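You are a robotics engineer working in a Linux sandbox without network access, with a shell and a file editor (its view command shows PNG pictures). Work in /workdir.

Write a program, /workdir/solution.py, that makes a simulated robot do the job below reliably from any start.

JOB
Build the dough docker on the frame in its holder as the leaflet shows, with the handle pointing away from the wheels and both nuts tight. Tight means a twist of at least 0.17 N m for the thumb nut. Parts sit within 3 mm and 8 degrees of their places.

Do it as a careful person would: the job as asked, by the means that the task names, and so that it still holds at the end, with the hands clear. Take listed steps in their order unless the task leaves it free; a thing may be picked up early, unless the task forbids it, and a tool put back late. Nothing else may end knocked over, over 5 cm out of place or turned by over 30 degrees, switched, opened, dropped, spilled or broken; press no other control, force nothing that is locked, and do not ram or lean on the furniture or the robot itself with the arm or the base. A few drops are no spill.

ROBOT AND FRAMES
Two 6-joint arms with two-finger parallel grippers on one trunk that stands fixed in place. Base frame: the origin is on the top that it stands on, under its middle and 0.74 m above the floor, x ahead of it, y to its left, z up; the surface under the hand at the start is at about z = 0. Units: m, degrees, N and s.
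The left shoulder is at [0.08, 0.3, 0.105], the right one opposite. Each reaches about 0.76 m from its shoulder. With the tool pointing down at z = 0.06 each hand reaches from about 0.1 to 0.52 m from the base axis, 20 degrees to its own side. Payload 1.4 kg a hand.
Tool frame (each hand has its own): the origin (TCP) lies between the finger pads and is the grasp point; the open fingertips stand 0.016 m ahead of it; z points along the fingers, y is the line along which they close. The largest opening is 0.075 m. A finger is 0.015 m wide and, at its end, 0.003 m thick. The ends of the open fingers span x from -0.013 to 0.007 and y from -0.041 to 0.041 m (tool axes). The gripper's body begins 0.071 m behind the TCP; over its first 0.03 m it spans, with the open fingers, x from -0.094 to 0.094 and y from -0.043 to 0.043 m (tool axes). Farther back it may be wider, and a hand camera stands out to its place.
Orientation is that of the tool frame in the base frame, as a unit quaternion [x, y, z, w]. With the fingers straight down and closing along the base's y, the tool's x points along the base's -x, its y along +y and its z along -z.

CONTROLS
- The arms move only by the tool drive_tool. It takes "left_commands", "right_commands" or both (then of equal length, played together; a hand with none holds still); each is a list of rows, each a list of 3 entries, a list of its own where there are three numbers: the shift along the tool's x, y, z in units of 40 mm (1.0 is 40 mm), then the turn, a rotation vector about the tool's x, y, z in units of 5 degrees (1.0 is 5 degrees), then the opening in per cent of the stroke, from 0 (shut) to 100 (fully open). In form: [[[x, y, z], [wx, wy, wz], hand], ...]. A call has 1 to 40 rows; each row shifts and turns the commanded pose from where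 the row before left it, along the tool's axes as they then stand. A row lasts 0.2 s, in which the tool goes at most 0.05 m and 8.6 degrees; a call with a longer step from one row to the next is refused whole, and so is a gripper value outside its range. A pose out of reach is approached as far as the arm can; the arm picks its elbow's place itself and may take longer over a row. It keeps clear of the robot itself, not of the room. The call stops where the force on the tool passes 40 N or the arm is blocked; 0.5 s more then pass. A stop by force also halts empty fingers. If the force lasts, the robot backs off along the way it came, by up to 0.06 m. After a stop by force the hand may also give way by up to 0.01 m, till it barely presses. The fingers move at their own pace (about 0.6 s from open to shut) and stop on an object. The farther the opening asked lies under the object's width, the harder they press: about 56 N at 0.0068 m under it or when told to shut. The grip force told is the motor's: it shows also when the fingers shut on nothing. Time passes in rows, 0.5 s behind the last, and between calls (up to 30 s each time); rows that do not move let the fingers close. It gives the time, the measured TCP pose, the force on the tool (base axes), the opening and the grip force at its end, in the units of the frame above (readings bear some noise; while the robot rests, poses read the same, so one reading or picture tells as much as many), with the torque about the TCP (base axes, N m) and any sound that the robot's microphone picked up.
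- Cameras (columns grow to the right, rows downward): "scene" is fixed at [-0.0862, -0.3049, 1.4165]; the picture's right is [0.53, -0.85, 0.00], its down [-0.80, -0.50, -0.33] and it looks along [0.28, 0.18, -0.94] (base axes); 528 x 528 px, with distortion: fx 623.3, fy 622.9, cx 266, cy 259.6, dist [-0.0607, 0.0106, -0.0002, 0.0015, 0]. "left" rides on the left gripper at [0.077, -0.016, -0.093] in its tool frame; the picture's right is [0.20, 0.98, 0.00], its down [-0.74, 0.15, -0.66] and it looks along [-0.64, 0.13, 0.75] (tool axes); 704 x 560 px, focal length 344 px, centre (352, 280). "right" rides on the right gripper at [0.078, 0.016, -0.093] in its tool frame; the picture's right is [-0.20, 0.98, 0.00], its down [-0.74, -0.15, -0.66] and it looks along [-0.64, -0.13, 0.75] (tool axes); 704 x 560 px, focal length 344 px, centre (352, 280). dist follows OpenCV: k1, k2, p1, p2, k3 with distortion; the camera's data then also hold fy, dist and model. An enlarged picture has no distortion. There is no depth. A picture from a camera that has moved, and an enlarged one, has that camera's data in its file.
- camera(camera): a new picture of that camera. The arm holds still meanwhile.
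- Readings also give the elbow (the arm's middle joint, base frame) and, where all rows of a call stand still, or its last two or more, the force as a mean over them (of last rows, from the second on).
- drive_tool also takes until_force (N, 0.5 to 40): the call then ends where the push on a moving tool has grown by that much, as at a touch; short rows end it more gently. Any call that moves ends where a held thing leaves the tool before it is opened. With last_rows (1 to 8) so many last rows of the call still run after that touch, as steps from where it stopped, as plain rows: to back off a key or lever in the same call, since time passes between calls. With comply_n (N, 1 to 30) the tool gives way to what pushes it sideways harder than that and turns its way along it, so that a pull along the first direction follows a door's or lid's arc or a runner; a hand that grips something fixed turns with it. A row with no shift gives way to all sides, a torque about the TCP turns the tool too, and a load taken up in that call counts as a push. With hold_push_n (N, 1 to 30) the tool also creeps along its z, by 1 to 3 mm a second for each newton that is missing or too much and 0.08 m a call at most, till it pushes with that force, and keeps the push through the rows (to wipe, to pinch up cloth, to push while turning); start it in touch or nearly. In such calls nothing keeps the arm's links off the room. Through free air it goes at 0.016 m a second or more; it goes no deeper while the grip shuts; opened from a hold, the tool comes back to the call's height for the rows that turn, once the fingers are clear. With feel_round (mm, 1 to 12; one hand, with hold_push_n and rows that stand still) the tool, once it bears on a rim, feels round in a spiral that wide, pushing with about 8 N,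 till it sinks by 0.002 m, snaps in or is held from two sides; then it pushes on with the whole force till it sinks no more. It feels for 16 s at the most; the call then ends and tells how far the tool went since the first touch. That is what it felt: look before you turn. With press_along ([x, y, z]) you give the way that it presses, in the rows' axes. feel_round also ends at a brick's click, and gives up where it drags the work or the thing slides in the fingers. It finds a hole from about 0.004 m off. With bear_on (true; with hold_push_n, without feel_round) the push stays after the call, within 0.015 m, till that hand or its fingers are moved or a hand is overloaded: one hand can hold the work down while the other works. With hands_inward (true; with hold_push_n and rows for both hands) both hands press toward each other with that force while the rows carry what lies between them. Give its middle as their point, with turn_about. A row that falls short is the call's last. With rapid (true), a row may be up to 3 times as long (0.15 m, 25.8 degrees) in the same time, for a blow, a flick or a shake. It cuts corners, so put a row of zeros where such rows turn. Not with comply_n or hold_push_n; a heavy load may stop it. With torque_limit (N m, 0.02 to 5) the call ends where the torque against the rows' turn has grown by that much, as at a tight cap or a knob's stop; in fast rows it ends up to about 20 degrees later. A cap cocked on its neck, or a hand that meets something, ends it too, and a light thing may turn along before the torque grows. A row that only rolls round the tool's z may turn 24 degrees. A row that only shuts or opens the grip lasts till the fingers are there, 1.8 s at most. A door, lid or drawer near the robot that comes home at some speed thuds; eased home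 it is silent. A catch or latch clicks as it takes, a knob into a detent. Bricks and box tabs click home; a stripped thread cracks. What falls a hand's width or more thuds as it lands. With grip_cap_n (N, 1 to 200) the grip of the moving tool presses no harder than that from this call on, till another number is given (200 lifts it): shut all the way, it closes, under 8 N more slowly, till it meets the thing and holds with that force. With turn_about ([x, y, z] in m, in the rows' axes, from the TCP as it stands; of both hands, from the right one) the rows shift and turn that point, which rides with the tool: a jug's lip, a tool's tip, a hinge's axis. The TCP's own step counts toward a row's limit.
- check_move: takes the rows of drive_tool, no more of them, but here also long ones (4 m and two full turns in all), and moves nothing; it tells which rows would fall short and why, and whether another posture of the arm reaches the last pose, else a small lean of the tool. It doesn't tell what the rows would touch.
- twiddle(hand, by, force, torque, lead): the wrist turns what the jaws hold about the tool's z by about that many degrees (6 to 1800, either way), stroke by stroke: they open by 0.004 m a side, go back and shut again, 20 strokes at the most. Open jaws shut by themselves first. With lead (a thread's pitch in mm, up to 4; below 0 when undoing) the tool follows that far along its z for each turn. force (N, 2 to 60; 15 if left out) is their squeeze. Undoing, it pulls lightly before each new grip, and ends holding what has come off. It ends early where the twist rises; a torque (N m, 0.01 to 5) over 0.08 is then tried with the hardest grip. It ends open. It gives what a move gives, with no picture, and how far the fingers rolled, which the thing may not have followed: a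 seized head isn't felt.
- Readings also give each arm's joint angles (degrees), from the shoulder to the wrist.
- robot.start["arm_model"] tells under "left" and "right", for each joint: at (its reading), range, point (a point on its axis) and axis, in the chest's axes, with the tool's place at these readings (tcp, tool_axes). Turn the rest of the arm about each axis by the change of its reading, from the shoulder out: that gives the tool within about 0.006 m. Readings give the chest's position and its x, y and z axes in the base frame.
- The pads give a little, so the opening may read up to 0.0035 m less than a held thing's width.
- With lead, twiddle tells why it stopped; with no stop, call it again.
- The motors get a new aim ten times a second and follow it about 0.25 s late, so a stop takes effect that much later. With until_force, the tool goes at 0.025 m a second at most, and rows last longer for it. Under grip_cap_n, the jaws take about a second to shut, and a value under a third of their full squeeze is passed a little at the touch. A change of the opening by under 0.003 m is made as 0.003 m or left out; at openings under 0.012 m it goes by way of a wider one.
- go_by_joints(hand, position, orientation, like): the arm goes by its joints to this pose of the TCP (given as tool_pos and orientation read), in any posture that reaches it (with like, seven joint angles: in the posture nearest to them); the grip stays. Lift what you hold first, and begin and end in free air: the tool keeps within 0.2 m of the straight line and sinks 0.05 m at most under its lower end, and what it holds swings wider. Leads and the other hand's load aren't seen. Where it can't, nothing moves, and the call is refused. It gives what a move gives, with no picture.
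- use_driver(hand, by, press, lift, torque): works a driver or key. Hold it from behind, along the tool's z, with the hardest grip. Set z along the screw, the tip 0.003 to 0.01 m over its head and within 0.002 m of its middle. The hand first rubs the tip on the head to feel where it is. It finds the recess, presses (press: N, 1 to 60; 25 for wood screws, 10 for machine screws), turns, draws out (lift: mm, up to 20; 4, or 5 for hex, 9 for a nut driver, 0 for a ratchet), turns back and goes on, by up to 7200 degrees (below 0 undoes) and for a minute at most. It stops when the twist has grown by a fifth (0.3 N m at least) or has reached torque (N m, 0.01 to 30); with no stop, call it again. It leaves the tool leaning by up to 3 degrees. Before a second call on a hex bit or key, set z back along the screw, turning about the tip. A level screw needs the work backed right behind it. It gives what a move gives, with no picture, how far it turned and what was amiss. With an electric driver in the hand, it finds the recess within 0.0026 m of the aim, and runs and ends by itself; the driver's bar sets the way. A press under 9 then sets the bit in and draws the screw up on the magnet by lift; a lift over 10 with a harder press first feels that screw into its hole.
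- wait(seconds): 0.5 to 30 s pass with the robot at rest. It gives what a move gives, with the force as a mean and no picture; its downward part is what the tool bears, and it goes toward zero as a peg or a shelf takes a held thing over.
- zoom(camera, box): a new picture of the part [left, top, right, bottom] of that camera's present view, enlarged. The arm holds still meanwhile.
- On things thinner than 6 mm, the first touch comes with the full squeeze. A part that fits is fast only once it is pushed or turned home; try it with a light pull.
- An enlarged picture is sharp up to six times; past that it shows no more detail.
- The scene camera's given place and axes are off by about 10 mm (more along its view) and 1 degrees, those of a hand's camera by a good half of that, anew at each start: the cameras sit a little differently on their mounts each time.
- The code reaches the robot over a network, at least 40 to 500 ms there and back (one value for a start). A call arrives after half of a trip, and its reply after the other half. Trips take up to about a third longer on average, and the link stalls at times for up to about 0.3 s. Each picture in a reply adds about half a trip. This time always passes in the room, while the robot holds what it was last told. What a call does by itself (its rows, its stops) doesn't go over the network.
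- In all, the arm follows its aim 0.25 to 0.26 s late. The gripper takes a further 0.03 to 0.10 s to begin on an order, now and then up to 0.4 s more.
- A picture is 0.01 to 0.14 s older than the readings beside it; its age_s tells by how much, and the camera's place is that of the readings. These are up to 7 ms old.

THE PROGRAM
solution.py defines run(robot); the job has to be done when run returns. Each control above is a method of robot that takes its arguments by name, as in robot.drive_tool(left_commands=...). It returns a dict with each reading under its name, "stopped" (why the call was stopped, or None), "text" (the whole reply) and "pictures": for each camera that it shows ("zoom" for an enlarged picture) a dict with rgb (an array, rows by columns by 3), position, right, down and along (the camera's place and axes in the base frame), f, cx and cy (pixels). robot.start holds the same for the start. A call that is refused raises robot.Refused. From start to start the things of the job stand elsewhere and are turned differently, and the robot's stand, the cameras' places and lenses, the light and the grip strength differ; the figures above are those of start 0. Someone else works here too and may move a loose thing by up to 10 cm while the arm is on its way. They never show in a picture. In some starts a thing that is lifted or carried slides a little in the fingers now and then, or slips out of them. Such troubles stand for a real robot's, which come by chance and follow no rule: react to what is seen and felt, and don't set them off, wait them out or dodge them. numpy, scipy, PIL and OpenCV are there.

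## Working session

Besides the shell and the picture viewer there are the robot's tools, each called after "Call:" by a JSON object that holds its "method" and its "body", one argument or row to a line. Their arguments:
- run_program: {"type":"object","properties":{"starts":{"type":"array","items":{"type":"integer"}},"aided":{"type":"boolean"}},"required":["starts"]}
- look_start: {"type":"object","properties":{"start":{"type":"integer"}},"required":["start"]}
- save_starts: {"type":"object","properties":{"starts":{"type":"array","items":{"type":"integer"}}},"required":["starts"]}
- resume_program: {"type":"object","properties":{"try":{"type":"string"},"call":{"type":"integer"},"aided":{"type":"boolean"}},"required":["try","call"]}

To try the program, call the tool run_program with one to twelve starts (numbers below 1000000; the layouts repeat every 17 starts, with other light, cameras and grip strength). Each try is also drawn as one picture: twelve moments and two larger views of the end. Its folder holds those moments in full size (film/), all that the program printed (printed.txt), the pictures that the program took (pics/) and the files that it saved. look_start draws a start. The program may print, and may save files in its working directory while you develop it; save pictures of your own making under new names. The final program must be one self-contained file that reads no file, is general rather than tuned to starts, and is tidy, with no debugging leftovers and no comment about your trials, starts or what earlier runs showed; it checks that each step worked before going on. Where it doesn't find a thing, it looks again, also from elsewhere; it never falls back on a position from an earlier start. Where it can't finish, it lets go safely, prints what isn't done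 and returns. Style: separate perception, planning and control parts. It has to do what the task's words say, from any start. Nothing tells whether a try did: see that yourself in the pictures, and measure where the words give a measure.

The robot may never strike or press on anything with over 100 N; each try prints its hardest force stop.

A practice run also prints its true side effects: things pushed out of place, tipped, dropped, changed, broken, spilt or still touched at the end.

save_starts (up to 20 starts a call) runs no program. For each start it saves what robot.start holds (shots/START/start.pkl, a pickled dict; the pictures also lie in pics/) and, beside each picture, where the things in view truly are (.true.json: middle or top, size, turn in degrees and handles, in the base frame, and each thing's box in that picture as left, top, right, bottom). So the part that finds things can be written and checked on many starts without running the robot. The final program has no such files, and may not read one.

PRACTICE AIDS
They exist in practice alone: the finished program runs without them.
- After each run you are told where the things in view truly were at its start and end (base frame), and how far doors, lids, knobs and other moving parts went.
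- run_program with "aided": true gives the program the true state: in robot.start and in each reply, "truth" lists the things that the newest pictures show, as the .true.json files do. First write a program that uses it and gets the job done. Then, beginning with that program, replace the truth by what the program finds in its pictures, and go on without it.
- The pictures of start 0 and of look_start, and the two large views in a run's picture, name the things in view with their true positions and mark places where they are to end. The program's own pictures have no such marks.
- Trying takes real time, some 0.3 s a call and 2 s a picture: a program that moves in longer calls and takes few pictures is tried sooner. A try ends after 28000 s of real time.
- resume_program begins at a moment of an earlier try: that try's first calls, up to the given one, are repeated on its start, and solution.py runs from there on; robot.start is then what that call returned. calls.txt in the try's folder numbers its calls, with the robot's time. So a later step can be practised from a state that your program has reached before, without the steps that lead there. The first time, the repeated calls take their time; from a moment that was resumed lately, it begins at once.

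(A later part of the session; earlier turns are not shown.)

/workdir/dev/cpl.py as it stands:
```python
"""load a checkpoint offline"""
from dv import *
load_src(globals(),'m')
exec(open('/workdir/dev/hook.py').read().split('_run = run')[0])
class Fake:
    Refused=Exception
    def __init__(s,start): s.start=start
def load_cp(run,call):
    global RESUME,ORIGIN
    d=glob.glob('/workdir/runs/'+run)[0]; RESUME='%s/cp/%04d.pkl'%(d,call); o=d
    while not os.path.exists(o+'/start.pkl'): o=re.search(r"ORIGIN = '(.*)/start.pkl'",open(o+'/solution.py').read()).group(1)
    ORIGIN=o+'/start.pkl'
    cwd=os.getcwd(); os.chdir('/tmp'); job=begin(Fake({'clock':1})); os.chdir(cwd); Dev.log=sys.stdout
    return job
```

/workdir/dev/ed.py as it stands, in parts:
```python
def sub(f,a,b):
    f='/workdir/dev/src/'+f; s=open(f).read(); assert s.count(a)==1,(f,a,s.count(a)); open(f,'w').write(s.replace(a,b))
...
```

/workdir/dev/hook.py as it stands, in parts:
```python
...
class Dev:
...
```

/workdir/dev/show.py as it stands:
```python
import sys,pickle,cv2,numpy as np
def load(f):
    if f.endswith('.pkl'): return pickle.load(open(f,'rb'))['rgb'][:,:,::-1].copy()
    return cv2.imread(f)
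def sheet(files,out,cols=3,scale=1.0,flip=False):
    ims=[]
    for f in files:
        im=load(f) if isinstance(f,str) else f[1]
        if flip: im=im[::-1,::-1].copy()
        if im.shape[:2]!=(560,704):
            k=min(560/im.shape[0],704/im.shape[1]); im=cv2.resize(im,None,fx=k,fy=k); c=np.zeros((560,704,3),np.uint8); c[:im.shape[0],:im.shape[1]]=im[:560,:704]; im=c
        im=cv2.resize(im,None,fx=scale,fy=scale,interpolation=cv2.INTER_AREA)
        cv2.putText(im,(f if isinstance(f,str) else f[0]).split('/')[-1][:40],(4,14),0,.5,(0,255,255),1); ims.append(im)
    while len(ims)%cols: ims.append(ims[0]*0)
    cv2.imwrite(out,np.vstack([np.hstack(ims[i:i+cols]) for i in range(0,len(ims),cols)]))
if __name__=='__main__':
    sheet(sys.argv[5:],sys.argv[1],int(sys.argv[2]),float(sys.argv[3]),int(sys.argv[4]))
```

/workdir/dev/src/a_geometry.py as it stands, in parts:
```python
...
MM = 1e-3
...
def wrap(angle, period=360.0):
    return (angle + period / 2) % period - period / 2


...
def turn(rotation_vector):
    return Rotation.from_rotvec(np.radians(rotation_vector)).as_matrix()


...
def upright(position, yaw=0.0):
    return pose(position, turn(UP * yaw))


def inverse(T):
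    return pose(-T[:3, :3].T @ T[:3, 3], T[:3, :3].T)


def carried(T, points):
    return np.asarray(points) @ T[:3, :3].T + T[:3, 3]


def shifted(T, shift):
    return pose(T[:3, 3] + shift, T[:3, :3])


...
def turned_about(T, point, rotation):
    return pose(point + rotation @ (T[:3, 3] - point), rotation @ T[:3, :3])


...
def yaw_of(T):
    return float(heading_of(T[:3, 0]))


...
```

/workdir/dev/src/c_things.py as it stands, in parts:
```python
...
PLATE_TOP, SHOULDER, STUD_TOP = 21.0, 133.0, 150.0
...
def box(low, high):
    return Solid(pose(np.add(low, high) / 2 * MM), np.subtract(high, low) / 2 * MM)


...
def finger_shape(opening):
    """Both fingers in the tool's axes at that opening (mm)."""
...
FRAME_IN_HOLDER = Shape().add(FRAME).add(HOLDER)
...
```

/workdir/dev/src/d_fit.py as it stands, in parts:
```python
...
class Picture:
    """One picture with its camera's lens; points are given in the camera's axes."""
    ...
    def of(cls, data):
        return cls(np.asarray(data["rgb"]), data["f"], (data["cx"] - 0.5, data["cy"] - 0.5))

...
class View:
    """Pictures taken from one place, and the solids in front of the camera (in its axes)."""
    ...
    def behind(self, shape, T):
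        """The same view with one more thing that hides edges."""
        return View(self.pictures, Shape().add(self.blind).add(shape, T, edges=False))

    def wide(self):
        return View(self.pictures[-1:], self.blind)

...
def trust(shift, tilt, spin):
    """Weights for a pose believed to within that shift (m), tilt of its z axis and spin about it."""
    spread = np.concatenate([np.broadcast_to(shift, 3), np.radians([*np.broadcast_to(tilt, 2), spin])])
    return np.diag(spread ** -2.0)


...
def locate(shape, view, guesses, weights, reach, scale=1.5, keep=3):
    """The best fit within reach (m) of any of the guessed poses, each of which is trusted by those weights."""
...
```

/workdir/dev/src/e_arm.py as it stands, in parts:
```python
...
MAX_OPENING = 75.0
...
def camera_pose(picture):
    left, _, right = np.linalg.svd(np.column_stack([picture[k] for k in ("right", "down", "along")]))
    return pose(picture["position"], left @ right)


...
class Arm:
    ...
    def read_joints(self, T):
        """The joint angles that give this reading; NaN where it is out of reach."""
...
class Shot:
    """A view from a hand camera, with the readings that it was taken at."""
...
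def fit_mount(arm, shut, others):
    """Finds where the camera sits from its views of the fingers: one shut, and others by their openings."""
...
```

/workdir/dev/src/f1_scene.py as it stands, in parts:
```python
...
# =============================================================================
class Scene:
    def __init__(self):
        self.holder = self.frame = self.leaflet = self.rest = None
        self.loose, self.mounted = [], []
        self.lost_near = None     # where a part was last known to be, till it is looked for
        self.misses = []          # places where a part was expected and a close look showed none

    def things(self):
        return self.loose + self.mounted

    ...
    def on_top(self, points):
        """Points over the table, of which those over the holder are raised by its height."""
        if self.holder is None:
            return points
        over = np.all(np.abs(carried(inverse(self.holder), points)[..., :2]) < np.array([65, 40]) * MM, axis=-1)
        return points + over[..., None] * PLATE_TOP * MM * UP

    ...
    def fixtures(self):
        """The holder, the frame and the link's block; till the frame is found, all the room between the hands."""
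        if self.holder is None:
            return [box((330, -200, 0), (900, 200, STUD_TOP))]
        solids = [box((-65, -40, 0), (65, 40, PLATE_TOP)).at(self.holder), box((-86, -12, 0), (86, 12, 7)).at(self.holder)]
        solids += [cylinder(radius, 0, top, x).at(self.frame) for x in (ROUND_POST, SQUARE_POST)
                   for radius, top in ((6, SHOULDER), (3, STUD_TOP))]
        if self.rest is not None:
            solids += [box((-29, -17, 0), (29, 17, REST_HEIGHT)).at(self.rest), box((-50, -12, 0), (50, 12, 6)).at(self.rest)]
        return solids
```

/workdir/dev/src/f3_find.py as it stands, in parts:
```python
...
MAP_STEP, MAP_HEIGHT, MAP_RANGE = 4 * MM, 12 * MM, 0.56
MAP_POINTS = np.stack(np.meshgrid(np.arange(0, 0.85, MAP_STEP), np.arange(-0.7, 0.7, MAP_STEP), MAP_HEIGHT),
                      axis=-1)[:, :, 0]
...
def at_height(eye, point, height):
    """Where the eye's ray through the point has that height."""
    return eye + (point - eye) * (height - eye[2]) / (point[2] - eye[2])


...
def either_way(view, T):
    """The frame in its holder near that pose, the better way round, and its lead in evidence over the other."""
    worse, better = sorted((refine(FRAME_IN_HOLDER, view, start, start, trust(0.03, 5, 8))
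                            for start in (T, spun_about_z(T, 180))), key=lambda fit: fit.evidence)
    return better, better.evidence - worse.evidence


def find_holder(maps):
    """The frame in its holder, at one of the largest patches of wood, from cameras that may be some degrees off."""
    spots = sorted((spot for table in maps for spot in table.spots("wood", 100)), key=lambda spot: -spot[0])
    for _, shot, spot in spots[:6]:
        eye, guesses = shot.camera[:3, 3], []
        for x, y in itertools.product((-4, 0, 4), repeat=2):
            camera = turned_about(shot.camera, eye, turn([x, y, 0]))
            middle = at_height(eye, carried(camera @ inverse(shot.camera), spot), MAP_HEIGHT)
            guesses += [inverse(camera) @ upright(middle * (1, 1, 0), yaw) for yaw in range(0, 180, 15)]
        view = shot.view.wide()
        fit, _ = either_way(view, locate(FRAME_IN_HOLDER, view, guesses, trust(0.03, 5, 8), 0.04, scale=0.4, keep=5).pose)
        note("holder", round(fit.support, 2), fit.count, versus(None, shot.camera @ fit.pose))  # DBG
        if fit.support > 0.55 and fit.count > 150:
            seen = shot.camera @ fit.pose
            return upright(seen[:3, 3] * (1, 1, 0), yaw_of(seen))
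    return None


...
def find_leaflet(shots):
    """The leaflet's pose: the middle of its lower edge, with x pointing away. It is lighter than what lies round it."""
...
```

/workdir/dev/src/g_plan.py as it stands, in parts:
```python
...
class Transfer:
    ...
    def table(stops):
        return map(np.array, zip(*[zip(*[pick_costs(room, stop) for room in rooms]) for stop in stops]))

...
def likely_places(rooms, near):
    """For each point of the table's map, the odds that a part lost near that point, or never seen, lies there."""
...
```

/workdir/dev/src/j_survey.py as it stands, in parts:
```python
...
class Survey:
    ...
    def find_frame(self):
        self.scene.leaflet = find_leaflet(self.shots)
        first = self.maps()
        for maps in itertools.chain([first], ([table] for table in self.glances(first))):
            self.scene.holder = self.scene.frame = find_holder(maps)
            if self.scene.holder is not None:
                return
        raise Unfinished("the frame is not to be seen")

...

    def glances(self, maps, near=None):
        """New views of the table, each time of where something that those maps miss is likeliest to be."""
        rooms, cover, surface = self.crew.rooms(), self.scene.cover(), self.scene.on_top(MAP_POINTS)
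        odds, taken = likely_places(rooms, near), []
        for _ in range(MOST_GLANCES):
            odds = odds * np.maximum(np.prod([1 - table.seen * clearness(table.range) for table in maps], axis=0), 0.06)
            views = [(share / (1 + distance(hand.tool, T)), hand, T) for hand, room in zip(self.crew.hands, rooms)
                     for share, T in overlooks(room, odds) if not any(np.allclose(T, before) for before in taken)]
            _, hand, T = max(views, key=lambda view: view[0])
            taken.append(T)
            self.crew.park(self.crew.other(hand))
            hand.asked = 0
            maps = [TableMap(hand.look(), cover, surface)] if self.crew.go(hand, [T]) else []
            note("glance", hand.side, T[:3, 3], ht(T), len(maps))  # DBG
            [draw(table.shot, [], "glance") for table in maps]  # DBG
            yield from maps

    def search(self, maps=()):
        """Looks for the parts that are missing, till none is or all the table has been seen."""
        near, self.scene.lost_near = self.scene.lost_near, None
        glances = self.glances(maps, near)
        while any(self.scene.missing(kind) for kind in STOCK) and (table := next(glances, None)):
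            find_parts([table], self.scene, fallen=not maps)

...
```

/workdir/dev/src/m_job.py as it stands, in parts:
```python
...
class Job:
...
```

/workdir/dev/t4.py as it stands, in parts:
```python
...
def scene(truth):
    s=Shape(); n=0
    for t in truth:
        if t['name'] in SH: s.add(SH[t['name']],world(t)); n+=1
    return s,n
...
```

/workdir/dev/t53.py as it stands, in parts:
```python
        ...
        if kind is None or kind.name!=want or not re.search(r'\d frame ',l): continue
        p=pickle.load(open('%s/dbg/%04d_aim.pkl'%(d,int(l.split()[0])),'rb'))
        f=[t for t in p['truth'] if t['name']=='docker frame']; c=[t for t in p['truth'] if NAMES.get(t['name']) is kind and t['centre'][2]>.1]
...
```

```bash
cd /workdir/dev; grep -E "holder|glance|mount|calib" ../runs/028_start144/log.txt | cut -c1-170 | head -60; ls ../runs/028_start144/pics | head -70 | tr '\n' ' '; cat t52.py
```

```text
   6     3 mount left 0.67 [-2.8  0.6 -8.3]
  12     7 mount right 0.6 [-4.   0.8  8.8]
  50    42 holder 0.19 454 
  50    42 holder 0.13 886 
  50    42 holder 0.31 373 
  50    42 holder 0.24 361 
  50    42 holder 0.18 636 
  50    42 holder 0.51 270 
  55    61 glance right [ 0.1 -0.5  0.1] -130/0 1
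  60    69 glance left [0.1 0.5 0.1] 150/0 1
  60    69 holder 0.3 290 
  63    74 glance left [0.3 0.5 0.2] 75/15 1
  63    74 holder 0.3 806 
  63    74 holder 0.17 763 
  68    80 glance right [ 0.1 -0.5  0.1] -60/0 1
  68    80 holder 0.22 486 
  71    85 glance right [ 0.5 -0.4  0.2] -20/25 1
  76    91 glance left [0.1 0.5 0.1] 95/0 1
  76    91 holder 0.29 456 
  76    91 holder 0.68 184 
  80    95 calib left 0.18 595 3
  84    98 calib left 0.11 732 15
  88   102 calib left 0.14 501 20
  92   107 calib left 0.13 355 6
  96   111 calib left 0.17 432 23
 100   115 calib left 0.19 859 15
 104   119 calib left 0.19 655 18
 108   122 calib left 0.17 650 9
000_left.json 000_left.png 000_right.json 000_right.png 000_scene.json 000_scene.png 002_zoom.json 002_zoom.png 003_left.json 003_left.png 005_zoom.json 005_zoom.png 006_left.json 006_left.png 008_zoom.json 008_zoom.png 010_right.json 010_right.png 012_zoom.json 012_zoom.png 013_right.json 013_right.png 014_left.json 014_left.png 018_left.json 018_left.png 021_left.json 021_left.png 025_left.json 025_left.png 028_left.json 028_left.png 032_left.json 032_left.png 035_left.json 035_left.png 036_right.json 036_right.png 040_right.json 040_right.png 043_right.json 043_right.png 047_right.json 047_right.png 050_right.json 050_right.png 054_right.json 054_right.png 057_right.json 057_right.png 064_right.json 064_right.png 070_left.json 070_left.png 073_left.json 073_left.png 079_right.json 079_right.png 083_right.json 083_right.png 089_left.json 089_left.png 093_zoom.json 093_zoom.png 094_left.json 094_left.png 098_zoom.json 098_zoom.png 099_left.json 099_left.png from cpl import *
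import resource,time
mem('loaded')
run=sys.argv[1]; d='/workdir/runs/'+run
job=load_cp(run,int(sorted(os.listdir(d+'/cp'))[0][:4])); Dev.log=open('/dev/null','w'); mem('job')
sv=job.survey; sc=job.crew.scene; sc.loose.clear()
fs=[f for f in sorted(glob.glob(d+'/pics/*.json')) if 8<int(os.path.basename(f).split('_')[0])<=94]
zoom=None
for f in fs:
    j=json.load(open(f)); j['rgb']=cv2.imread(f[:-4]+'png')[:,:,::-1].copy(); side=f[:-5].split('_')[-1]
    if side=='zoom': zoom=Picture.of(j); continue
    if side=='scene': continue
    arm=job.crew.hands[side=='right'].arm
    view=View(([zoom] if zoom else [])+[Picture.of(j)]); zoom=None
    sv.shots.append(Shot(arm,arm.read_joints(camera_pose(j)@inverse(arm.read_mount)),view.behind(finger_shape(0),inverse(arm.camera_in_tool))))
mem('%d shots'%len(sv.shots))
find_leaflet(sv.shots[:14]); mem('leaflet')
m=sv.maps(); mem('maps'); h=sc.holder; find_holder(m[:14]); mem('holder')
for s in sv.shots:
    if len(s.view.pictures)>1: sight_holder(s,h,False)
mem('calib'); find_leaflet(sv.shots); mem('leaflet')
m=None; m=sv.maps(); mem("maps"); find_parts(m,sc,False); mem('parts %d'%len(sc.loose))
for step in (leaflet_steps()[i] for i in (0,9,10,13)):
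    plan_transfer(job.crew.rooms(),[t for t in sc.loose if t.kind is step.kind],step); mem('plan '+step.kind.name)
r=job.crew.rooms(); overlooks(r[0],likely_places(r,None)); mem('overlooks')
```

```bash
cd /workdir/dev; export OMP_NUM_THREADS=1; P=../runs/028_start144/pics; python3 show.py /tmp/a.png 4 0.55 0 $P/014_left.png $P/018_left.png $P/021_left.png $P/025_left.png $P/028_left.png $P/032_left.png $P/035_left.png $P/036_right.png $P/040_right.png $P/043_right.png $P/047_right.png $P/050_right.png $P/054_right.png $P/057_right.png $P/000_scene.png $P/089_left.png; cat cpl.py hook.py | head -150
```

```text
"""load a checkpoint offline"""
from dv import *
load_src(globals(),'m')
exec(open('/workdir/dev/hook.py').read().split('_run = run')[0])
class Fake:
    Refused=Exception
    def __init__(s,start): s.start=start
def load_cp(run,call):
    global RESUME,ORIGIN
    d=glob.glob('/workdir/runs/'+run)[0]; RESUME='%s/cp/%04d.pkl'%(d,call); o=d
    while not os.path.exists(o+'/start.pkl'): o=re.search(r"ORIGIN = '(.*)/start.pkl'",open(o+'/solution.py').read()).group(1)
    ORIGIN=o+'/start.pkl'
    cwd=os.getcwd(); os.chdir('/tmp'); job=begin(Fake({'clock':1})); os.chdir(cwd); Dev.log=sys.stdout
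    return job
# ---------------------------------------------------------------- development harness
import builtins, json, os, pickle, sys, time, traceback
np.set_printoptions(precision=1, suppress=True, linewidth=200)
NAMES = {'docker wheel': WHEEL, 'spacer ring': RING, 'long sleeve': SLEEVE, 'docker handle': HANDLE, 'top link': LINK, 'thumb nut': NUT}
KINDS = {k.name: k for k in STOCK}
class Dev:
    calls = 0; clock = 0; truth = []; log = None; job = None; state = None
class Counted:
    def __init__(self, robot, start):
        self.robot, self.start, self.Refused = robot, start, robot.Refused
    def __getattr__(self, name):
        def call(**kw):
            Dev.calls += 1
            r = getattr(self.robot, name)(**kw)
            Dev.clock = r.get('clock', Dev.clock)
            if r.get('truth'): Dev.truth = r['truth']
            for l in r.get('text', '').splitlines():
                if not l.startswith(('clock', 'left_', 'right_', 'chest', 'left joints allow', 'right joints allow')) and name not in ('zoom', 'camera', 'check_move'): note('  >', l[:250])
            return r
        return call
def tru(*names):
    return ' | '.join('%s %s y%.0f t%s' % (t['name'].split()[-1], (np.array(t['centre']) * 1e3).round().astype(int), t['yaw'], t.get('tilt')) for t in sorted(Dev.truth, key=lambda t: (t['name'] == 'docker frame', t['centre'][2])) if t['name'].split()[-1] in names and abs(t['centre'][2]) > .024)
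def note(*a):
    print('%4d %5.0f' % (Dev.calls, Dev.clock), *[round(float(x), 2) if isinstance(x, (float, np.floating)) else x for x in a], file=Dev.log, flush=True)
def ht(T): return '%.0f/%.0f' % (wrap(heading_of(T[:3, 1]) - 90), np.degrees(np.arctan2(T[:3, 2] @ np.cross(T[:3, 1], UP), -T[2, 2])))
def versus(kind, T):
    mid = carried(T, kind.solids[0].pose[:3, 3] if kind else (0, 0, .0815))
    c = [t for t in Dev.truth if NAMES.get(t['name'], 0) is kind or (kind is None and t['name'] == 'docker frame')]
    if not c: return ''
    t = min(c, key=lambda t: np.linalg.norm(mid - t['centre']))
    return 'est-true %s yaw %.1f true tilt %s est %.1f' % ((mid - t['centre']) / MM, wrap(yaw_of(T) - t['yaw'], (kind.spin or 1e-3) if kind else 360), t.get('tilt'), lean_of(T))
def draw(shot, items, name):
    pic = shot.view.pictures[0]; im = pic.rgb[:, :, ::-1].copy()
    for k, (shape, T) in enumerate(items):
        for p, P, n in View([pic], shot.view.blind).edges(shape, T):
            for u in p.project(P): cv2.circle(im, (int(round(u[0] * 16)), int(round(u[1] * 16))), 12, [(255, 0, 255), (0, 255, 255), (255, 255, 0)][k % 3], -1, cv2.LINE_AA, 4)
    os.makedirs('dbg', exist_ok=True); cv2.imwrite('dbg/%04d_%s.jpg' % (Dev.calls, name), im)
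    pickle.dump(dict(side=shot.arm.side, joints=shot.joints, pics=[(cv2.imencode('.png', p.rgb)[1], p.focal, p.centre) for p in shot.view.pictures], blind=shot.view.blind.solids, camera=shot.camera,
                     cit=shot.arm.camera_in_tool, poses=[T for _, T in items], truth=Dev.truth, mounted=len(Dev.job.crew.scene.mounted)), open('dbg/%04d_%s.pkl' % (Dev.calls, name), 'wb'))
def plain(x):
    if isinstance(x, Kind): return ('@kind', x.name)
    if isinstance(x, Thing): return ('@Thing', {k: plain(v) for k, v in vars(x).items()})
    if isinstance(x, list): return [plain(v) for v in x]
    return x
def revive(x):
    if isinstance(x, tuple) and x and isinstance(x[0], str):
        if x[0] == '@kind': return KINDS[x[1]]
        if x[0] == '@Thing': return Thing(**{k: revive(v) for k, v in x[1].items()})
    if isinstance(x, list): return [revive(v) for v in x]
    return x
def checkpoint(_, name, extra=None):
    crew = Dev.job.crew
    s = dict(name=name, calls=Dev.calls, extra=plain(extra), scene={k: plain(v) for k, v in vars(crew.scene).items()},
             hands=[dict({k: plain(v) for k, v in vars(h).items() if k not in ('robot', 'arm', 'reply')}, reply={k: v for k, v in h.reply.items() if k != 'pictures'}) for h in crew.hands],
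             arms=[(h.arm.mount, h.arm.errors) for h in crew.hands])
    os.makedirs('cp', exist_ok=True); pickle.dump(s, open('cp/%04d.pkl' % Dev.calls, 'wb')); note('checkpoint', name, Dev.calls, 'real %.0f cpu %.0f' % (time.time() - Dev.t0, time.process_time()))
def begin(robot):
    Dev.log = open('log.txt', 'w'); Dev.t0 = time.time()
    if 'arm_model' in robot.start and robot.start['clock'] == 0:
        pickle.dump(robot.start, open('start.pkl', 'wb')); Dev.truth = robot.start.get('truth') or []
        Dev.job = Job(Counted(robot, robot.start))
        return Dev.job
    s = pickle.load(open(RESUME, 'rb'))
    job = Dev.job = Job(Counted(robot, pickle.load(open(ORIGIN, 'rb')))); Dev.calls = s['calls']
    vars(job.crew.scene).update({k: revive(v) for k, v in s['scene'].items()})
    for h, d, (m, e) in zip(job.crew.hands, s['hands'], s['arms']):
        vars(h).update({k: revive(v) for k, v in d.items()}); h.arm.mount = m; h.arm.set_errors(e)
    Dev.state = (s['name'], revive(s['extra']))
    if 'experiment' in globals(): experiment(job, Dev.state)
    return job
def true_place(kind):
    f = [t for t in Dev.truth if t['name'] == 'docker frame']; c = [t for t in Dev.truth if NAMES.get(t['name'], 0) is kind and t['centre'][2] > .1]
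    if not f or not c: return ''
    f = f[0]; t = max(c, key=lambda t: t['centre'][2]); p = carried(inverse(upright(np.array(f['centre']) - .0815 * UP, f['yaw'])), t['centre']) / MM
    return 'true mid %s tilt %s frame tilt %s' % (p.round(1), t.get('tilt'), f.get('tilt'))
def rel(a, b=None):
    T = a if b is None else inverse(b.pose) @ a.pose
    return '%s lean %s' % ((T[:3, 3] / MM).round(1), np.degrees(T[:2, 2]).round(1))
_run = run
def run(robot):
    try: _run(robot)
    except Exception:
        traceback.print_exc(file=Dev.log); Dev.log.flush(); print('FAILED', traceback.format_exc()[-500:])
    note('END real %.0f cpu %.0f' % (time.time() - Dev.t0, time.process_time()))
```

View /tmp/a.png

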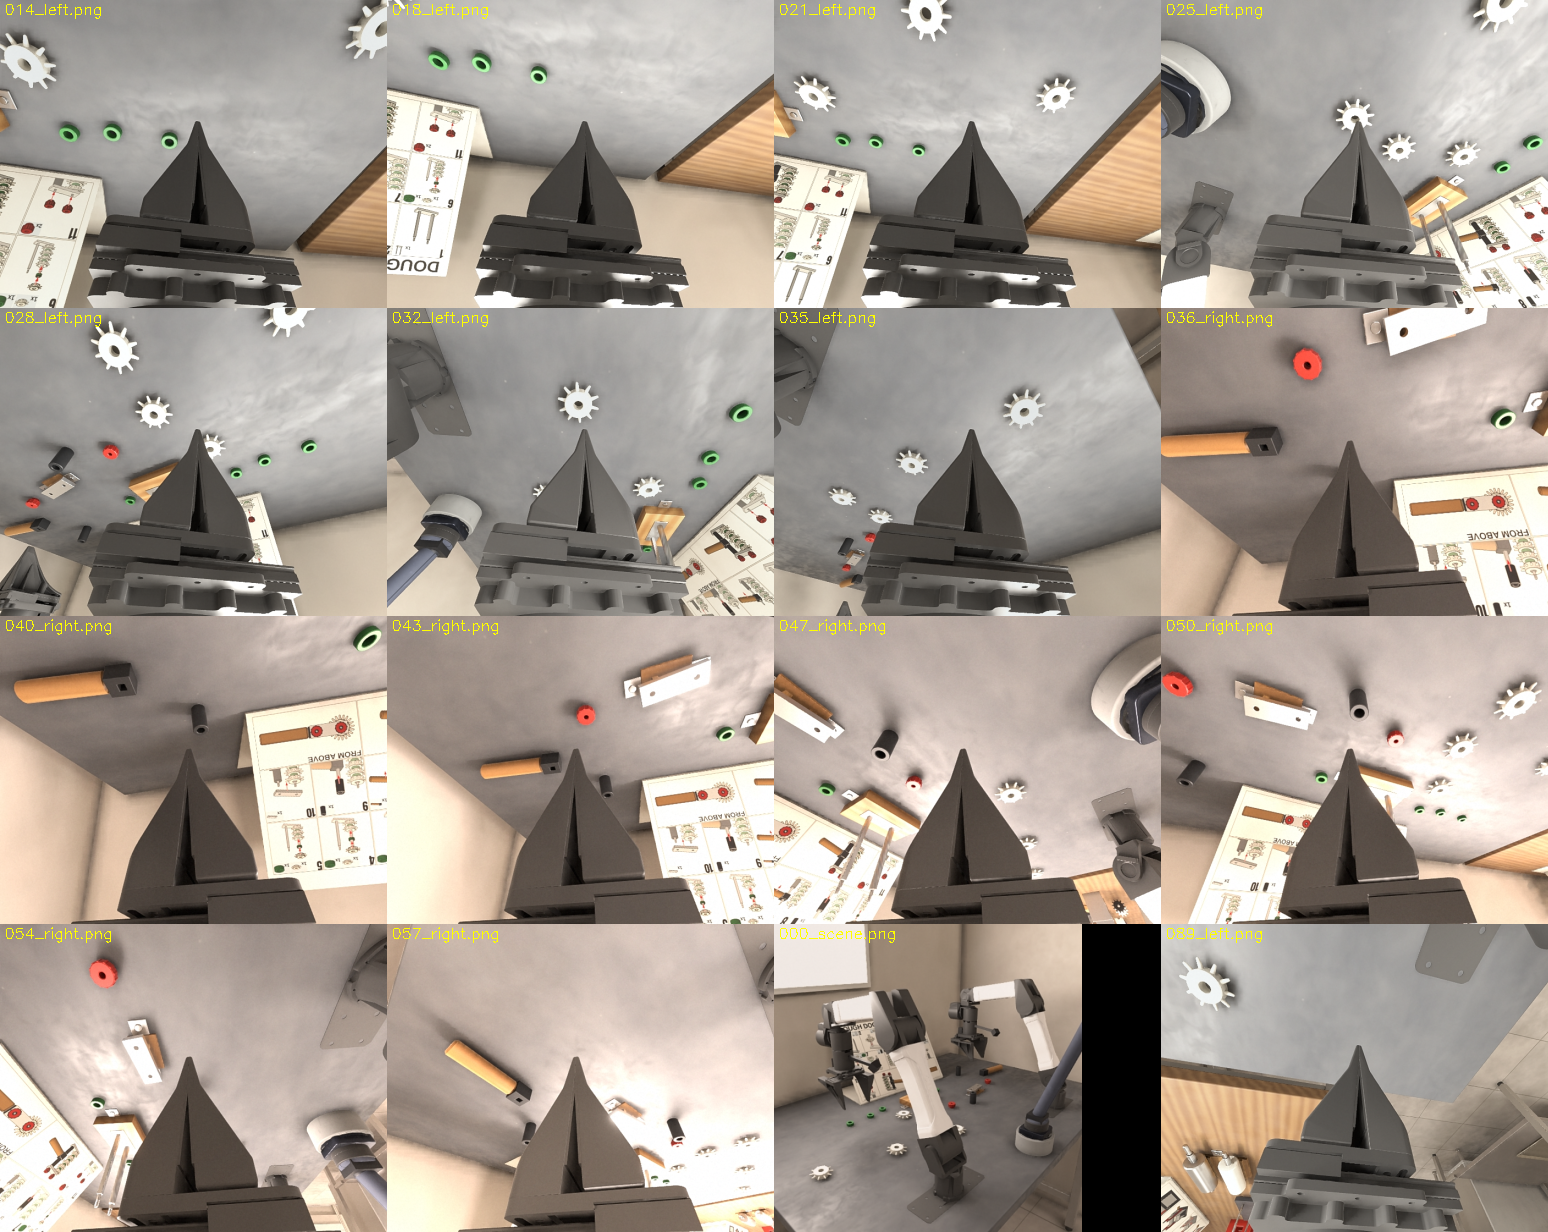

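```bash
cd /workdir/dev; export OMP_NUM_THREADS=1; cat > surv.py <<'EOF'
"""rebuild the first round of views of a run"""
from cpl import *
def first_round(d):
    start=pickle.load(open(d+'/start.pkl','rb')); Dev.log=open('/dev/null','w')
    job=Job(Fake(start)); Dev.job=job; Dev.truth=start.get('truth') or []
    log=open(d+'/log.txt').read()
    for h in job.crew.hands:
        m=re.search(r'mount %s \S+ \[(.*?)\]'%h.side,log)
        h.arm.mount=shifted(h.arm.read_mount,np.array(m.group(1).split(),float)*MM)
    last=int(re.search(r'(\d+) +\d+ holder',log).group(1))
    shots=[]; fs=sorted(glob.glob(d+'/pics/*.json'))
    # camera mounts from the finger pictures
    ld=lambda f:dict(json.load(open(f)),rgb=cv2.imread(f[:-4]+'png')[:,:,::-1].copy())
    fs=[f for f in fs if not os.path.basename(f).startswith('000')]
    for k,h in enumerate(job.crew.hands):
        v=[View([Picture.of(ld(f)) for f in fs[4*k+2*i:4*k+2*i+2]]) for i in range(2)]
        h.arm.mount=h.arm.read_mount.copy()
        h.arm.mount=inverse(fit_mount(h.arm,v[1],{MAX_OPENING:v[0]}).pose)
    for f in fs[8:22]:
        side=f[:-5].split('_')[-1]
        if side=='zoom': break
        j=ld(f); arm=job.crew.hands[side=='right'].arm
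        s=Shot(arm,arm.read_joints(camera_pose(j)@inverse(arm.read_mount)),View([Picture.of(j)]).behind(finger_shape(0),inverse(arm.camera_in_tool))); s.name=os.path.basename(f)[:-5]
        shots.append(s)
    job.survey.shots=shots
    return job
FR={}
def true_frame(d):
    k=int(d.split('start')[-1])%17
    f=[t for p in glob.glob('/workdir/shots/%d/**/*.true.json'%k,recursive=True) for t in (lambda j:j if isinstance(j,list) else j.get('things',[]))(json.load(open(p))) if t['name']=='docker frame']
    return f[0] if f else None
EOF
cat > t54.py <<'EOF'
from surv import *
for d in sys.argv[1:]:
    job=first_round(d); sc=job.crew.scene; sc.leaflet=find_leaflet(job.survey.shots)
    maps=job.survey.maps()
    print(d, true_frame(d) and true_frame(d)['centre'], sc.leaflet[:2,3])
    spots=sorted((s for t in maps for s in t.spots('wood',100)),key=lambda s:-s[0])
    for s in spots[:16]: print('  %.2f'%s[0],s[1].name,(s[2][:2]/MM).round())
EOF
python3 t54.py ../runs/028_start144; ls ../shots | head -30 | tr '\n' ' '; ls ../runs | tr '\n' ' '
```

```text
../runs/028_start144 [0.45, -0.01, 0.081] [ 0.6 -0.1]
  0.74 043_right [ 420. -488.]
  0.72 040_right [ 416. -488.]
  0.71 014_left [600. 696.]
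  0.71 036_right [ 420. -488.]
  0.64 057_right [ 408. -488.]
  0.59 028_left [440. -36.]
  0.56 021_left [372. 632.]
  0.53 025_left [432.  36.]
  0.52 018_left [604. 648.]
  0.50 021_left [488. 652.]
  0.50 047_right [416. -28.]
  0.49 018_left [584. 696.]
  0.37 054_right [428. -88.]
  0.35 050_right [412. -16.]
  0.32 050_right [ 328. -228.]
  0.29 047_right [ 328. -224.]
0 1 10 11 12 13 14 15 16 2 3 4 5 6 7 8 9 002_start0 003_start0 004_start0 005_start0 006_start102 006_start17 006_start34 006_start51 006_start68 006_start85 007_start0 007_start11 007_start13 007_start14 007_start15 007_start16 007_start2 007_start5 007_start7 007_start9 008_start0 008_start2 008_start7 008_start9 009_start0 009_start9 010_start0 011_start0 012_start0 013_start0 013_start9 014_start0 015_start0 016_start0 016_start11 016_start15 016_start7 017_start0 017_start15 017_start7 018_start0 018_start11 018_start7 019_start0 020_start0 020_start7 021_start7 022_start7 023_start11 023_start13 023_start15 023_start16 023_start2 023_start5 024_start5 025_start5 026_start119 026_start120 026_start121 026_start122 026_start123 026_start124 026_start125 026_start127 026_start128 026_start129 026_start131 026_start132 027_start122 028_start136 028_start138 028_start140 028_start141 028_start144 028_start147 028_start149 028_start150 028_start151 028_start152 
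```

```bash
cd /workdir/dev; export OMP_NUM_THREADS=1; nproc; free -m | head -2; cat > t54.py <<'EOF'
from surv import *
for d in sys.argv[1:]:
  try:
    job=first_round(d); sc=job.crew.scene; sc.leaflet=find_leaflet(job.survey.shots)
    maps=job.survey.maps(); f=true_frame(d)
    spots=sorted((s for t in maps for s in t.spots('wood',100) if abs(s[2][1])<.25),key=lambda s:-s[0])
    out=[]
    for st,shot,spot in spots[:7]:
        eye, guesses = shot.camera[:3, 3], []
        for x, y in itertools.product((-4, 0, 4), repeat=2):
            camera = turned_about(shot.camera, eye, turn([x, y, 0]))
            middle = at_height(eye, carried(camera @ inverse(shot.camera), spot), MAP_HEIGHT)
            guesses += [inverse(camera) @ upright(middle * (1, 1, 0), yaw) for yaw in range(0, 180, 15)]
        view = shot.view.wide()
        fit, _ = either_way(view, locate(FRAME_IN_HOLDER, view, guesses, trust(0.03, 5, 8), 0.04, scale=0.4, keep=5).pose)
        T=shot.camera@fit.pose; e=np.linalg.norm(T[:2,3]-f['centre'][:2])/MM; y=abs(wrap(yaw_of(T)-f['yaw'],180))
        out.append('%.2f/%d%s'%(fit.support,fit.count,'*' if e<45 and y<12 else ''))
    print(d[-12:],' '.join(out),flush=True)
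  except Exception as e: print(d[-12:],'ERR',repr(e)[:80])
EOF
(time python3 t54.py ../runs/028_start*) > /tmp/o1 2>&1 & (python3 t54.py ../runs/026_start* ) > /tmp/o2 2>&1; wait; cat /tmp/o1 /tmp/o2; sed -n '/^def likely_places/,/^def /p;/^def overlooks/,/^def /p;/^def lookouts/,/^def /p' src/g_plan.py
```

```text
1
               total        used        free      shared  buff/cache   available
Mem:            3984         377        3246          13         612        3606
028_start136 0.77/387* 0.45/306* 0.27/674 0.69/95* 0.15/611 0.27/552 0.19/279
028_start138 0.75/589* 0.34/335 0.42/273 0.28/253 0.29/499 0.15/429 0.80/519*
028_start140 0.74/165* 0.78/248* 0.72/249* 0.74/169* 0.54/96 0.29/340 0.16/211
028_start141 0.70/369* 0.68/136* 0.31/590 0.22/330 0.66/245* 0.52/224 0.65/87*
028_start144 0.51/270 0.81/126* 0.70/499* 0.62/334* 0.42/388* 0.13/643 0.23/455
028_start147 0.78/509* 0.78/385* 0.60/228* 0.78/509* 0.35/529* 0.32/394 0.33/177
028_start149 0.77/328* 0.67/207* 0.36/366* 0.73/272* 0.47/280 0.78/44
028_start150 ERR TypeError("'NoneType' object is not subscriptable")
028_start151 0.83/177* 0.76/386* 0.73/737* 0.81/230* 0.35/431 0.50/314* 0.75/84
028_start152 0.80/300* 0.75/346* 0.71/142* 0.35/251 0.80/300* 0.76/398* 0.68/280*

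real	1m18.099s
user	1m16.640s
sys	0m0.351s
026_start119 0.71/427* 0.65/348* 0.69/116* 0.26/703 0.25/571 0.15/666 0.20/284
026_start120 0.75/407* 0.75/209* 0.74/474* 0.30/650 0.27/482 0.34/615 0.20/777
026_start121 0.80/539* 0.29/259 0.46/238 0.40/283 0.20/695 0.75/560* 0.24/521
026_start122 0.68/311* 0.70/620* 0.12/441 0.76/263* 0.44/215* 0.27/386 0.34/265
026_start123 0.79/234* 0.60/181* 0.73/427* 0.75/443* 0.77/353* 0.72/363* 0.29/332
026_start124 0.73/439* 0.70/231* 0.35/208* 0.64/183* 0.69/337* 0.30/400 0.31/400
026_start125 0.79/475* 0.76/383* 0.71/199* 0.69/205* 0.62/232* 0.66/88* 0.21/541
026_start127 0.74/185* 0.74/216* 0.75/365* 0.68/235* 0.45/246* 0.25/340 0.64/58*
026_start128 0.78/248* 0.67/152* 0.35/367 0.18/267 0.23/487 0.77/116* 0.23/609
026_start129 0.72/197* 0.38/364 0.76/250* 0.71/331* 0.73/104* 0.23/482 0.51/41*
026_start131 0.76/290* 0.68/192* 0.20/501 0.60/96 0.19/449 0.32/225 0.38/161*
026_start132 0.78/316* 0.74/477* 0.73/447* 0.46/705 0.30/476 0.62/74 0.35/350
def lookouts(room, point, across):
    """Poses from which the camera sees the point from well aside of that heading, the best first."""
    choices = np.array(list(itertools.product(range(-130, 131, 10), (0.14, 0.19, 0.24), (30, 40, 50))))
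    tools = np.array([tool_pose(point - back * direction(heading) + 0.03 * UP, heading, tilt)
                      for heading, back, tilt in choices])
    cost = room.cost(tools, MAX_OPENING) + 10 * choices[:, 1] + 8 * np.cos(np.radians(choices[:, 0] - across)) ** 2
    fine = np.flatnonzero(np.isfinite(cost))
    fine = fine[room.gap(room.arm.joints_for(tools[fine]), MAX_OPENING) > 25 * MM]
    return tools[fine[np.argsort(cost[fine])]]


def clearness(reach):
def likely_places(rooms, near):
    """For each point of the table's map, the odds that a part lost near that point, or never seen, lies there."""
    odds = 0.004 * np.max([np.linalg.norm(MAP_POINTS - room.arm.base, axis=-1) < 0.66 for room in rooms], axis=0)
    if near is not None:
        odds += (1 + (np.linalg.norm((MAP_POINTS - near)[..., :2], axis=-1) / 0.13) ** 2) ** -2.5
    surface = rooms[0].scene.on_top(MAP_POINTS)
    return odds * (np.min([solid.distances(surface) for solid in rooms[0].fixed], axis=0) > 0)


def overlooks(room, odds):
def overlooks(room, odds):
    """Poses from which the camera sees the table, each with the share of the odds that it covers."""
    arm, cover = room.arm, room.scene.cover()
    tools = np.array([tool_pose(np.append(arm.base[:2], height) + reach * direction(swing), swing + aside, tilt)
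                      for swing in range(-100, 101, 20) for aside in (-70, -35, 0, 35, 70)
                      for reach, height, tilt in ((0.18, 0.14, 0), (0.26, 0.17, 0), (0.34, 0.18, 15), (0.42, 0.19, 25),
                                                  (0.5, 0.18, 30))])
    tools = tools[np.isfinite(room.cost(tools, 0))]
    tools = tools[room.gap(arm.joints_for(tools), 0) > 25 * MM]
    marks = np.searchsorted(np.cumsum(odds), (np.arange(200) + 0.5) / 200 * odds.sum())
    points = room.scene.on_top(MAP_POINTS.reshape(-1, 3)[marks])
    views = []
    for T in tools:
        camera = T @ arm.camera_in_tool
        local = carried(inverse(camera), points)
        chance = clearness(np.linalg.norm(local, axis=1)) * arm.lens.contains(arm.lens.project(local), 30)
        seen = np.flatnonzero(chance)
        hidden = (finger_shape(0).hides(carried(inverse(T), points[seen]), arm.camera_in_tool[:3, 3])
                  | cover.hides(points[seen], camera[:3, 3]))
        views.append((chance[seen[~hidden]].sum() / len(points), T))
    return views
```

```bash
cd /workdir/dev; export OMP_NUM_THREADS=1; cat > e1.py <<'EOF'
from ed import *
sub('f3_find.py','''    """The frame in its holder, at one of the largest patches of wood, from cameras that may be some degrees off."""
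    spots = sorted((spot for table in maps for spot in table.spots("wood", 100)), key=lambda spot: -spot[0])
    for _, shot, spot in spots[:6]:
''','''    """The frame in its holder, at a patch of wood between the hands, from cameras that may be some degrees off."""
    spots = [spot for table in maps for spot in table.spots("wood", 100) if abs(spot[2][1]) < BOTH_REACH + 0.05]
    found = []
    for _, shot, spot in sorted(spots, key=lambda spot: -spot[0])[:8]:
''')
sub('f3_find.py','''        if fit.support > 0.55 and fit.count > 150:
            seen = shot.camera @ fit.pose
            return upright(seen[:3, 3] * (1, 1, 0), yaw_of(seen))
    return None
''','''        if fit.support > 0.6 and fit.count > 150:
            seen = shot.camera @ fit.pose
            found.append((fit.evidence, upright(seen[:3, 3] * (1, 1, 0), yaw_of(seen))))
    return max(found, key=lambda find: find[0])[1] if found else None
''')
sub('f1_scene.py','''class Scene:
''','''BOTH_REACH = 0.2          # how far to either side both hands can work on the same thing


class Scene:
''')
sub('f1_scene.py','box((330, -200, 0), (900, 200, STUD_TOP))','box((330, -BOTH_REACH / MM, 0), (900, BOTH_REACH / MM, STUD_TOP))')
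sub('j_survey.py','''        first = self.maps()
        for maps in itertools.chain([first], ([table] for table in self.glances(first))):
''','''        ahead = (np.abs(MAP_POINTS[..., 1]) < BOTH_REACH) & (np.abs(MAP_POINTS[..., 0] - 0.45) < 0.15)
        for maps in itertools.chain([self.maps()], ([table] for table in self.glances(ahead))):
''')
sub('j_survey.py','''    def glances(self, maps, near=None):
        """New views of the table, each time of where something that those maps miss is likeliest to be."""
        rooms, cover, surface = self.crew.rooms(), self.scene.cover(), self.scene.on_top(MAP_POINTS)
        odds, taken = likely_places(rooms, near), []
''','''    def glances(self, odds, maps=()):
        """New views of the table, each time of where, by those odds, something that the maps miss is likeliest to be."""
        rooms, cover, surface, taken = self.crew.rooms(), self.scene.cover(), self.scene.on_top(MAP_POINTS), []
''')
sub('j_survey.py','glances = self.glances(maps, near)','glances = self.glances(likely_places(self.crew.rooms(), near), maps)')
EOF
python3 e1.py; cat ed.py | head -20
python3 - <<'EOF'
s=open('/workdir/dev/t53.py').read()
s=s.replace("        p=pickle.load(open('%s/dbg/%04d_aim.pkl'%(d,int(l.split()[0])),'rb'))","        fn='%s/dbg/%04d_aim.pkl'%(d,int(l.split()[0]))\n        if not os.path.exists(fn): continue\n        p=pickle.load(open(fn,'rb'))")
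open('/workdir/dev/t53.py','w').write(s)
EOF
python3 t53.py handle 0 1.5
```

```text
def sub(f,a,b):
    f='/workdir/dev/src/'+f; s=open(f).read(); assert s.count(a)==1,(f,a,s.count(a)); open(f,'w').write(s.replace(a,b))
def between(f,a,b,new):
    f='/workdir/dev/src/'+f; s=open(f).read(); i=s.index(a); j=s.index(b,i) if b else len(s); open(f,'w').write(s[:i]+new+s[j:])
120 0.0 0.52/433 +0.1,+2.0 | 0.48/415 -0.1,+0.7 | 0.48/465 +1.1,+1.1 | 0.48/525 +0.2,+1.1
120 1.5 0.58/325 -0.0,+1.0 | 0.52/319 +0.1,+0.7 | 0.52/335 +1.2,+1.1 | 0.54/377 +0.1,+1.1
122 0.0 0.44/364 +0.8,-0.4 | 0.41/331 +2.3,-0.8 | 0.43/370 +1.7,-0.3 | 0.39/376 +1.0,+0.5
122 1.5 0.47/282 +1.2,-0.4 | 0.48/227 +2.5,-0.8 | 0.50/246 +2.5,-0.8 | 0.45/218 +1.7,-1.3
124 0.0 0.54/743 -1.0,+0.9 | 0.54/764 -0.2,+0.8 | 0.54/841 +0.6,+0.9 | 0.54/778 +2.2,+0.7
124 1.5 0.57/637 -0.7,+0.9 | 0.58/674 -0.2,+0.8 | 0.58/706 +0.7,+0.9 | 0.55/680 +2.2,+0.7
125 0.0 0.37/290 +2.2,+0.1 | 0.45/183 +4.4,-4.1 | 0.38/349 +3.5,-0.1 | 0.40/328 +2.6,+0.3 | 0.37/313 +2.1,+0.5 | 0.46/163 +1.0,-5.1
125 1.5 0.42/205 +2.0,+0.3 | 0.00/0 +1.3,-2.7 | 0.43/257 +3.3,-0.1 | 0.45/241 +2.6,+0.4 | 0.44/201 +1.1,+0.9 | 0.00/0 +0.5,-4.1
128 0.0 0.38/276 -0.4,-0.3 | 0.44/187 +3.7,-4.1 | 0.40/315 +1.8,-1.2 | 0.39/293 +1.9,-0.0
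128 1.5 0.00/0 +1.2,-5.3 | 0.00/0 +2.4,-3.9 | 0.46/209 +1.7,-0.4 | 0.20/64 +3.6,-3.4
129 0.0 0.52/229 -1.0,-0.5 | 0.50/315 -3.2,+0.5 | 0.45/339 -2.4,+2.7 | 0.43/419 -1.7,+4.0
129 1.5 0.52/229 -1.0,-0.5 | 0.50/311 -3.2,+0.5 | 0.46/334 -2.4,+2.7 | 0.43/416 -1.7,+4.1
131 0.0 0.48/221 +0.5,+0.9 | 0.54/318 -0.6,-0.4 | 0.51/371 -0.4,-0.1 | 0.47/374 -0.1,+1.3
131 1.5 0.48/221 +0.5,+0.9 | 0.54/312 -0.6,-0.3 | 0.51/362 -0.4,-0.0 | 0.47/371 -0.1,+1.4
136 0.0 0.46/865 +0.4,-0.6 | 0.48/571 +0.8,+0.3 | 0.45/168 -2.6,-1.4 | 0.37/155 -3.2,-1.9 | 0.30/301 +2.3,-3.7
136 1.5 0.46/865 +0.4,-0.6 | 0.49/455 +0.9,+0.1 | 0.00/0 -2.1,+0.8 | 0.22/117 -1.9,-2.4 | 0.25/80 -2.6,-0.4
138 0.0 0.42/275 +2.1,-0.0 | 0.49/173 +0.3,-7.7 | 0.45/394 +1.9,-0.1 | 0.44/371 +1.8,-0.7 | 0.49/536 -0.5,+0.8 | 0.48/793 -0.1,+0.5
138 1.5 0.55/127 +1.3,-0.1 | 0.45/90 +1.2,-1.6 | 0.51/292 +0.7,-0.9 | 0.51/263 +1.9,-0.1 | 0.55/385 -1.0,+0.7 | 0.50/646 -0.1,+0.5
140 0.0 0.53/720 -0.5,+0.9 | 0.54/690 -0.5,+1.5 | 0.52/757 +0.8,+1.1 | 0.52/771 +0.6,+1.4
140 1.5 0.56/612 -0.7,+1.0 | 0.57/593 -0.8,+1.6 | 0.54/659 +0.8,+1.1 | 0.54/689 +0.7,+1.4
141 0.0 0.42/271 +0.0,-0.7 | 0.47/180 +2.9,-5.8 | 0.45/355 +0.9,-1.0 | 0.45/318 +0.5,-0.1 | 0.42/264 +0.7,-0.6 | 0.43/557 +1.3,-4.7
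141 1.5 0.46/187 +0.0,-0.8 | 0.00/0 +2.5,-4.5 | 0.49/263 +1.0,-1.0 | 0.49/233 +0.6,-0.1 | 0.49/134 +0.0,-0.7 | 0.51/480 +1.6,+0.8
147 0.0 0.59/304 -0.3,+1.2 | 0.55/378 -0.0,+1.5 | 0.45/392 +0.1,+4.0 | 0.40/453 +1.0,+4.0
147 1.5 0.59/304 -0.3,+1.2 | 0.56/370 -0.1,+1.5 | 0.45/387 +0.1,+4.0 | 0.40/449 +1.0,+4.0
149 0.0 0.49/320 -2.3,+0.8 | 0.46/367 -2.4,+1.8 | 0.38/379 -3.9,+1.2 | 0.36/439 -2.7,-0.3
149 1.5 0.49/320 -2.3,+0.8 | 0.47/350 -2.5,+1.7 | 0.39/373 -3.9,+1.2 | 0.35/436 -2.7,-0.2
150 0.0 0.47/522 -0.3,+1.7 | 0.40/468 +1.5,-0.2 | 0.46/625 -2.6,+1.4 | 0.43/609 -1.7,+1.2
150 1.5 0.48/424 -0.7,+0.2 | 0.45/369 +1.9,-1.3 | 0.47/509 -2.1,+1.3 | 0.44/511 -2.5,+1.6
151 0.0 0.60/278 +0.6,-1.5 | 0.55/384 -2.3,-1.4 | 0.48/402 -0.7,-1.6 | 0.51/467 -1.1,-2.7
151 1.5 0.60/278 +0.6,-1.5 | 0.56/369 -2.4,-1.4 | 0.49/393 -0.8,-1.5 | 0.51/460 -1.1,-2.7
152 0.0 0.52/325 -3.0,+1.5 | 0.46/407 -3.6,+1.6 | 0.44/474 -2.8,+2.2 | 0.48/551 -2.4,+3.1
152 1.5 0.52/325 -3.0,+1.5 | 0.47/385 -3.6,+1.6 | 0.44/470 -2.8,+2.2 | 0.48/550 -2.4,+3.1
```

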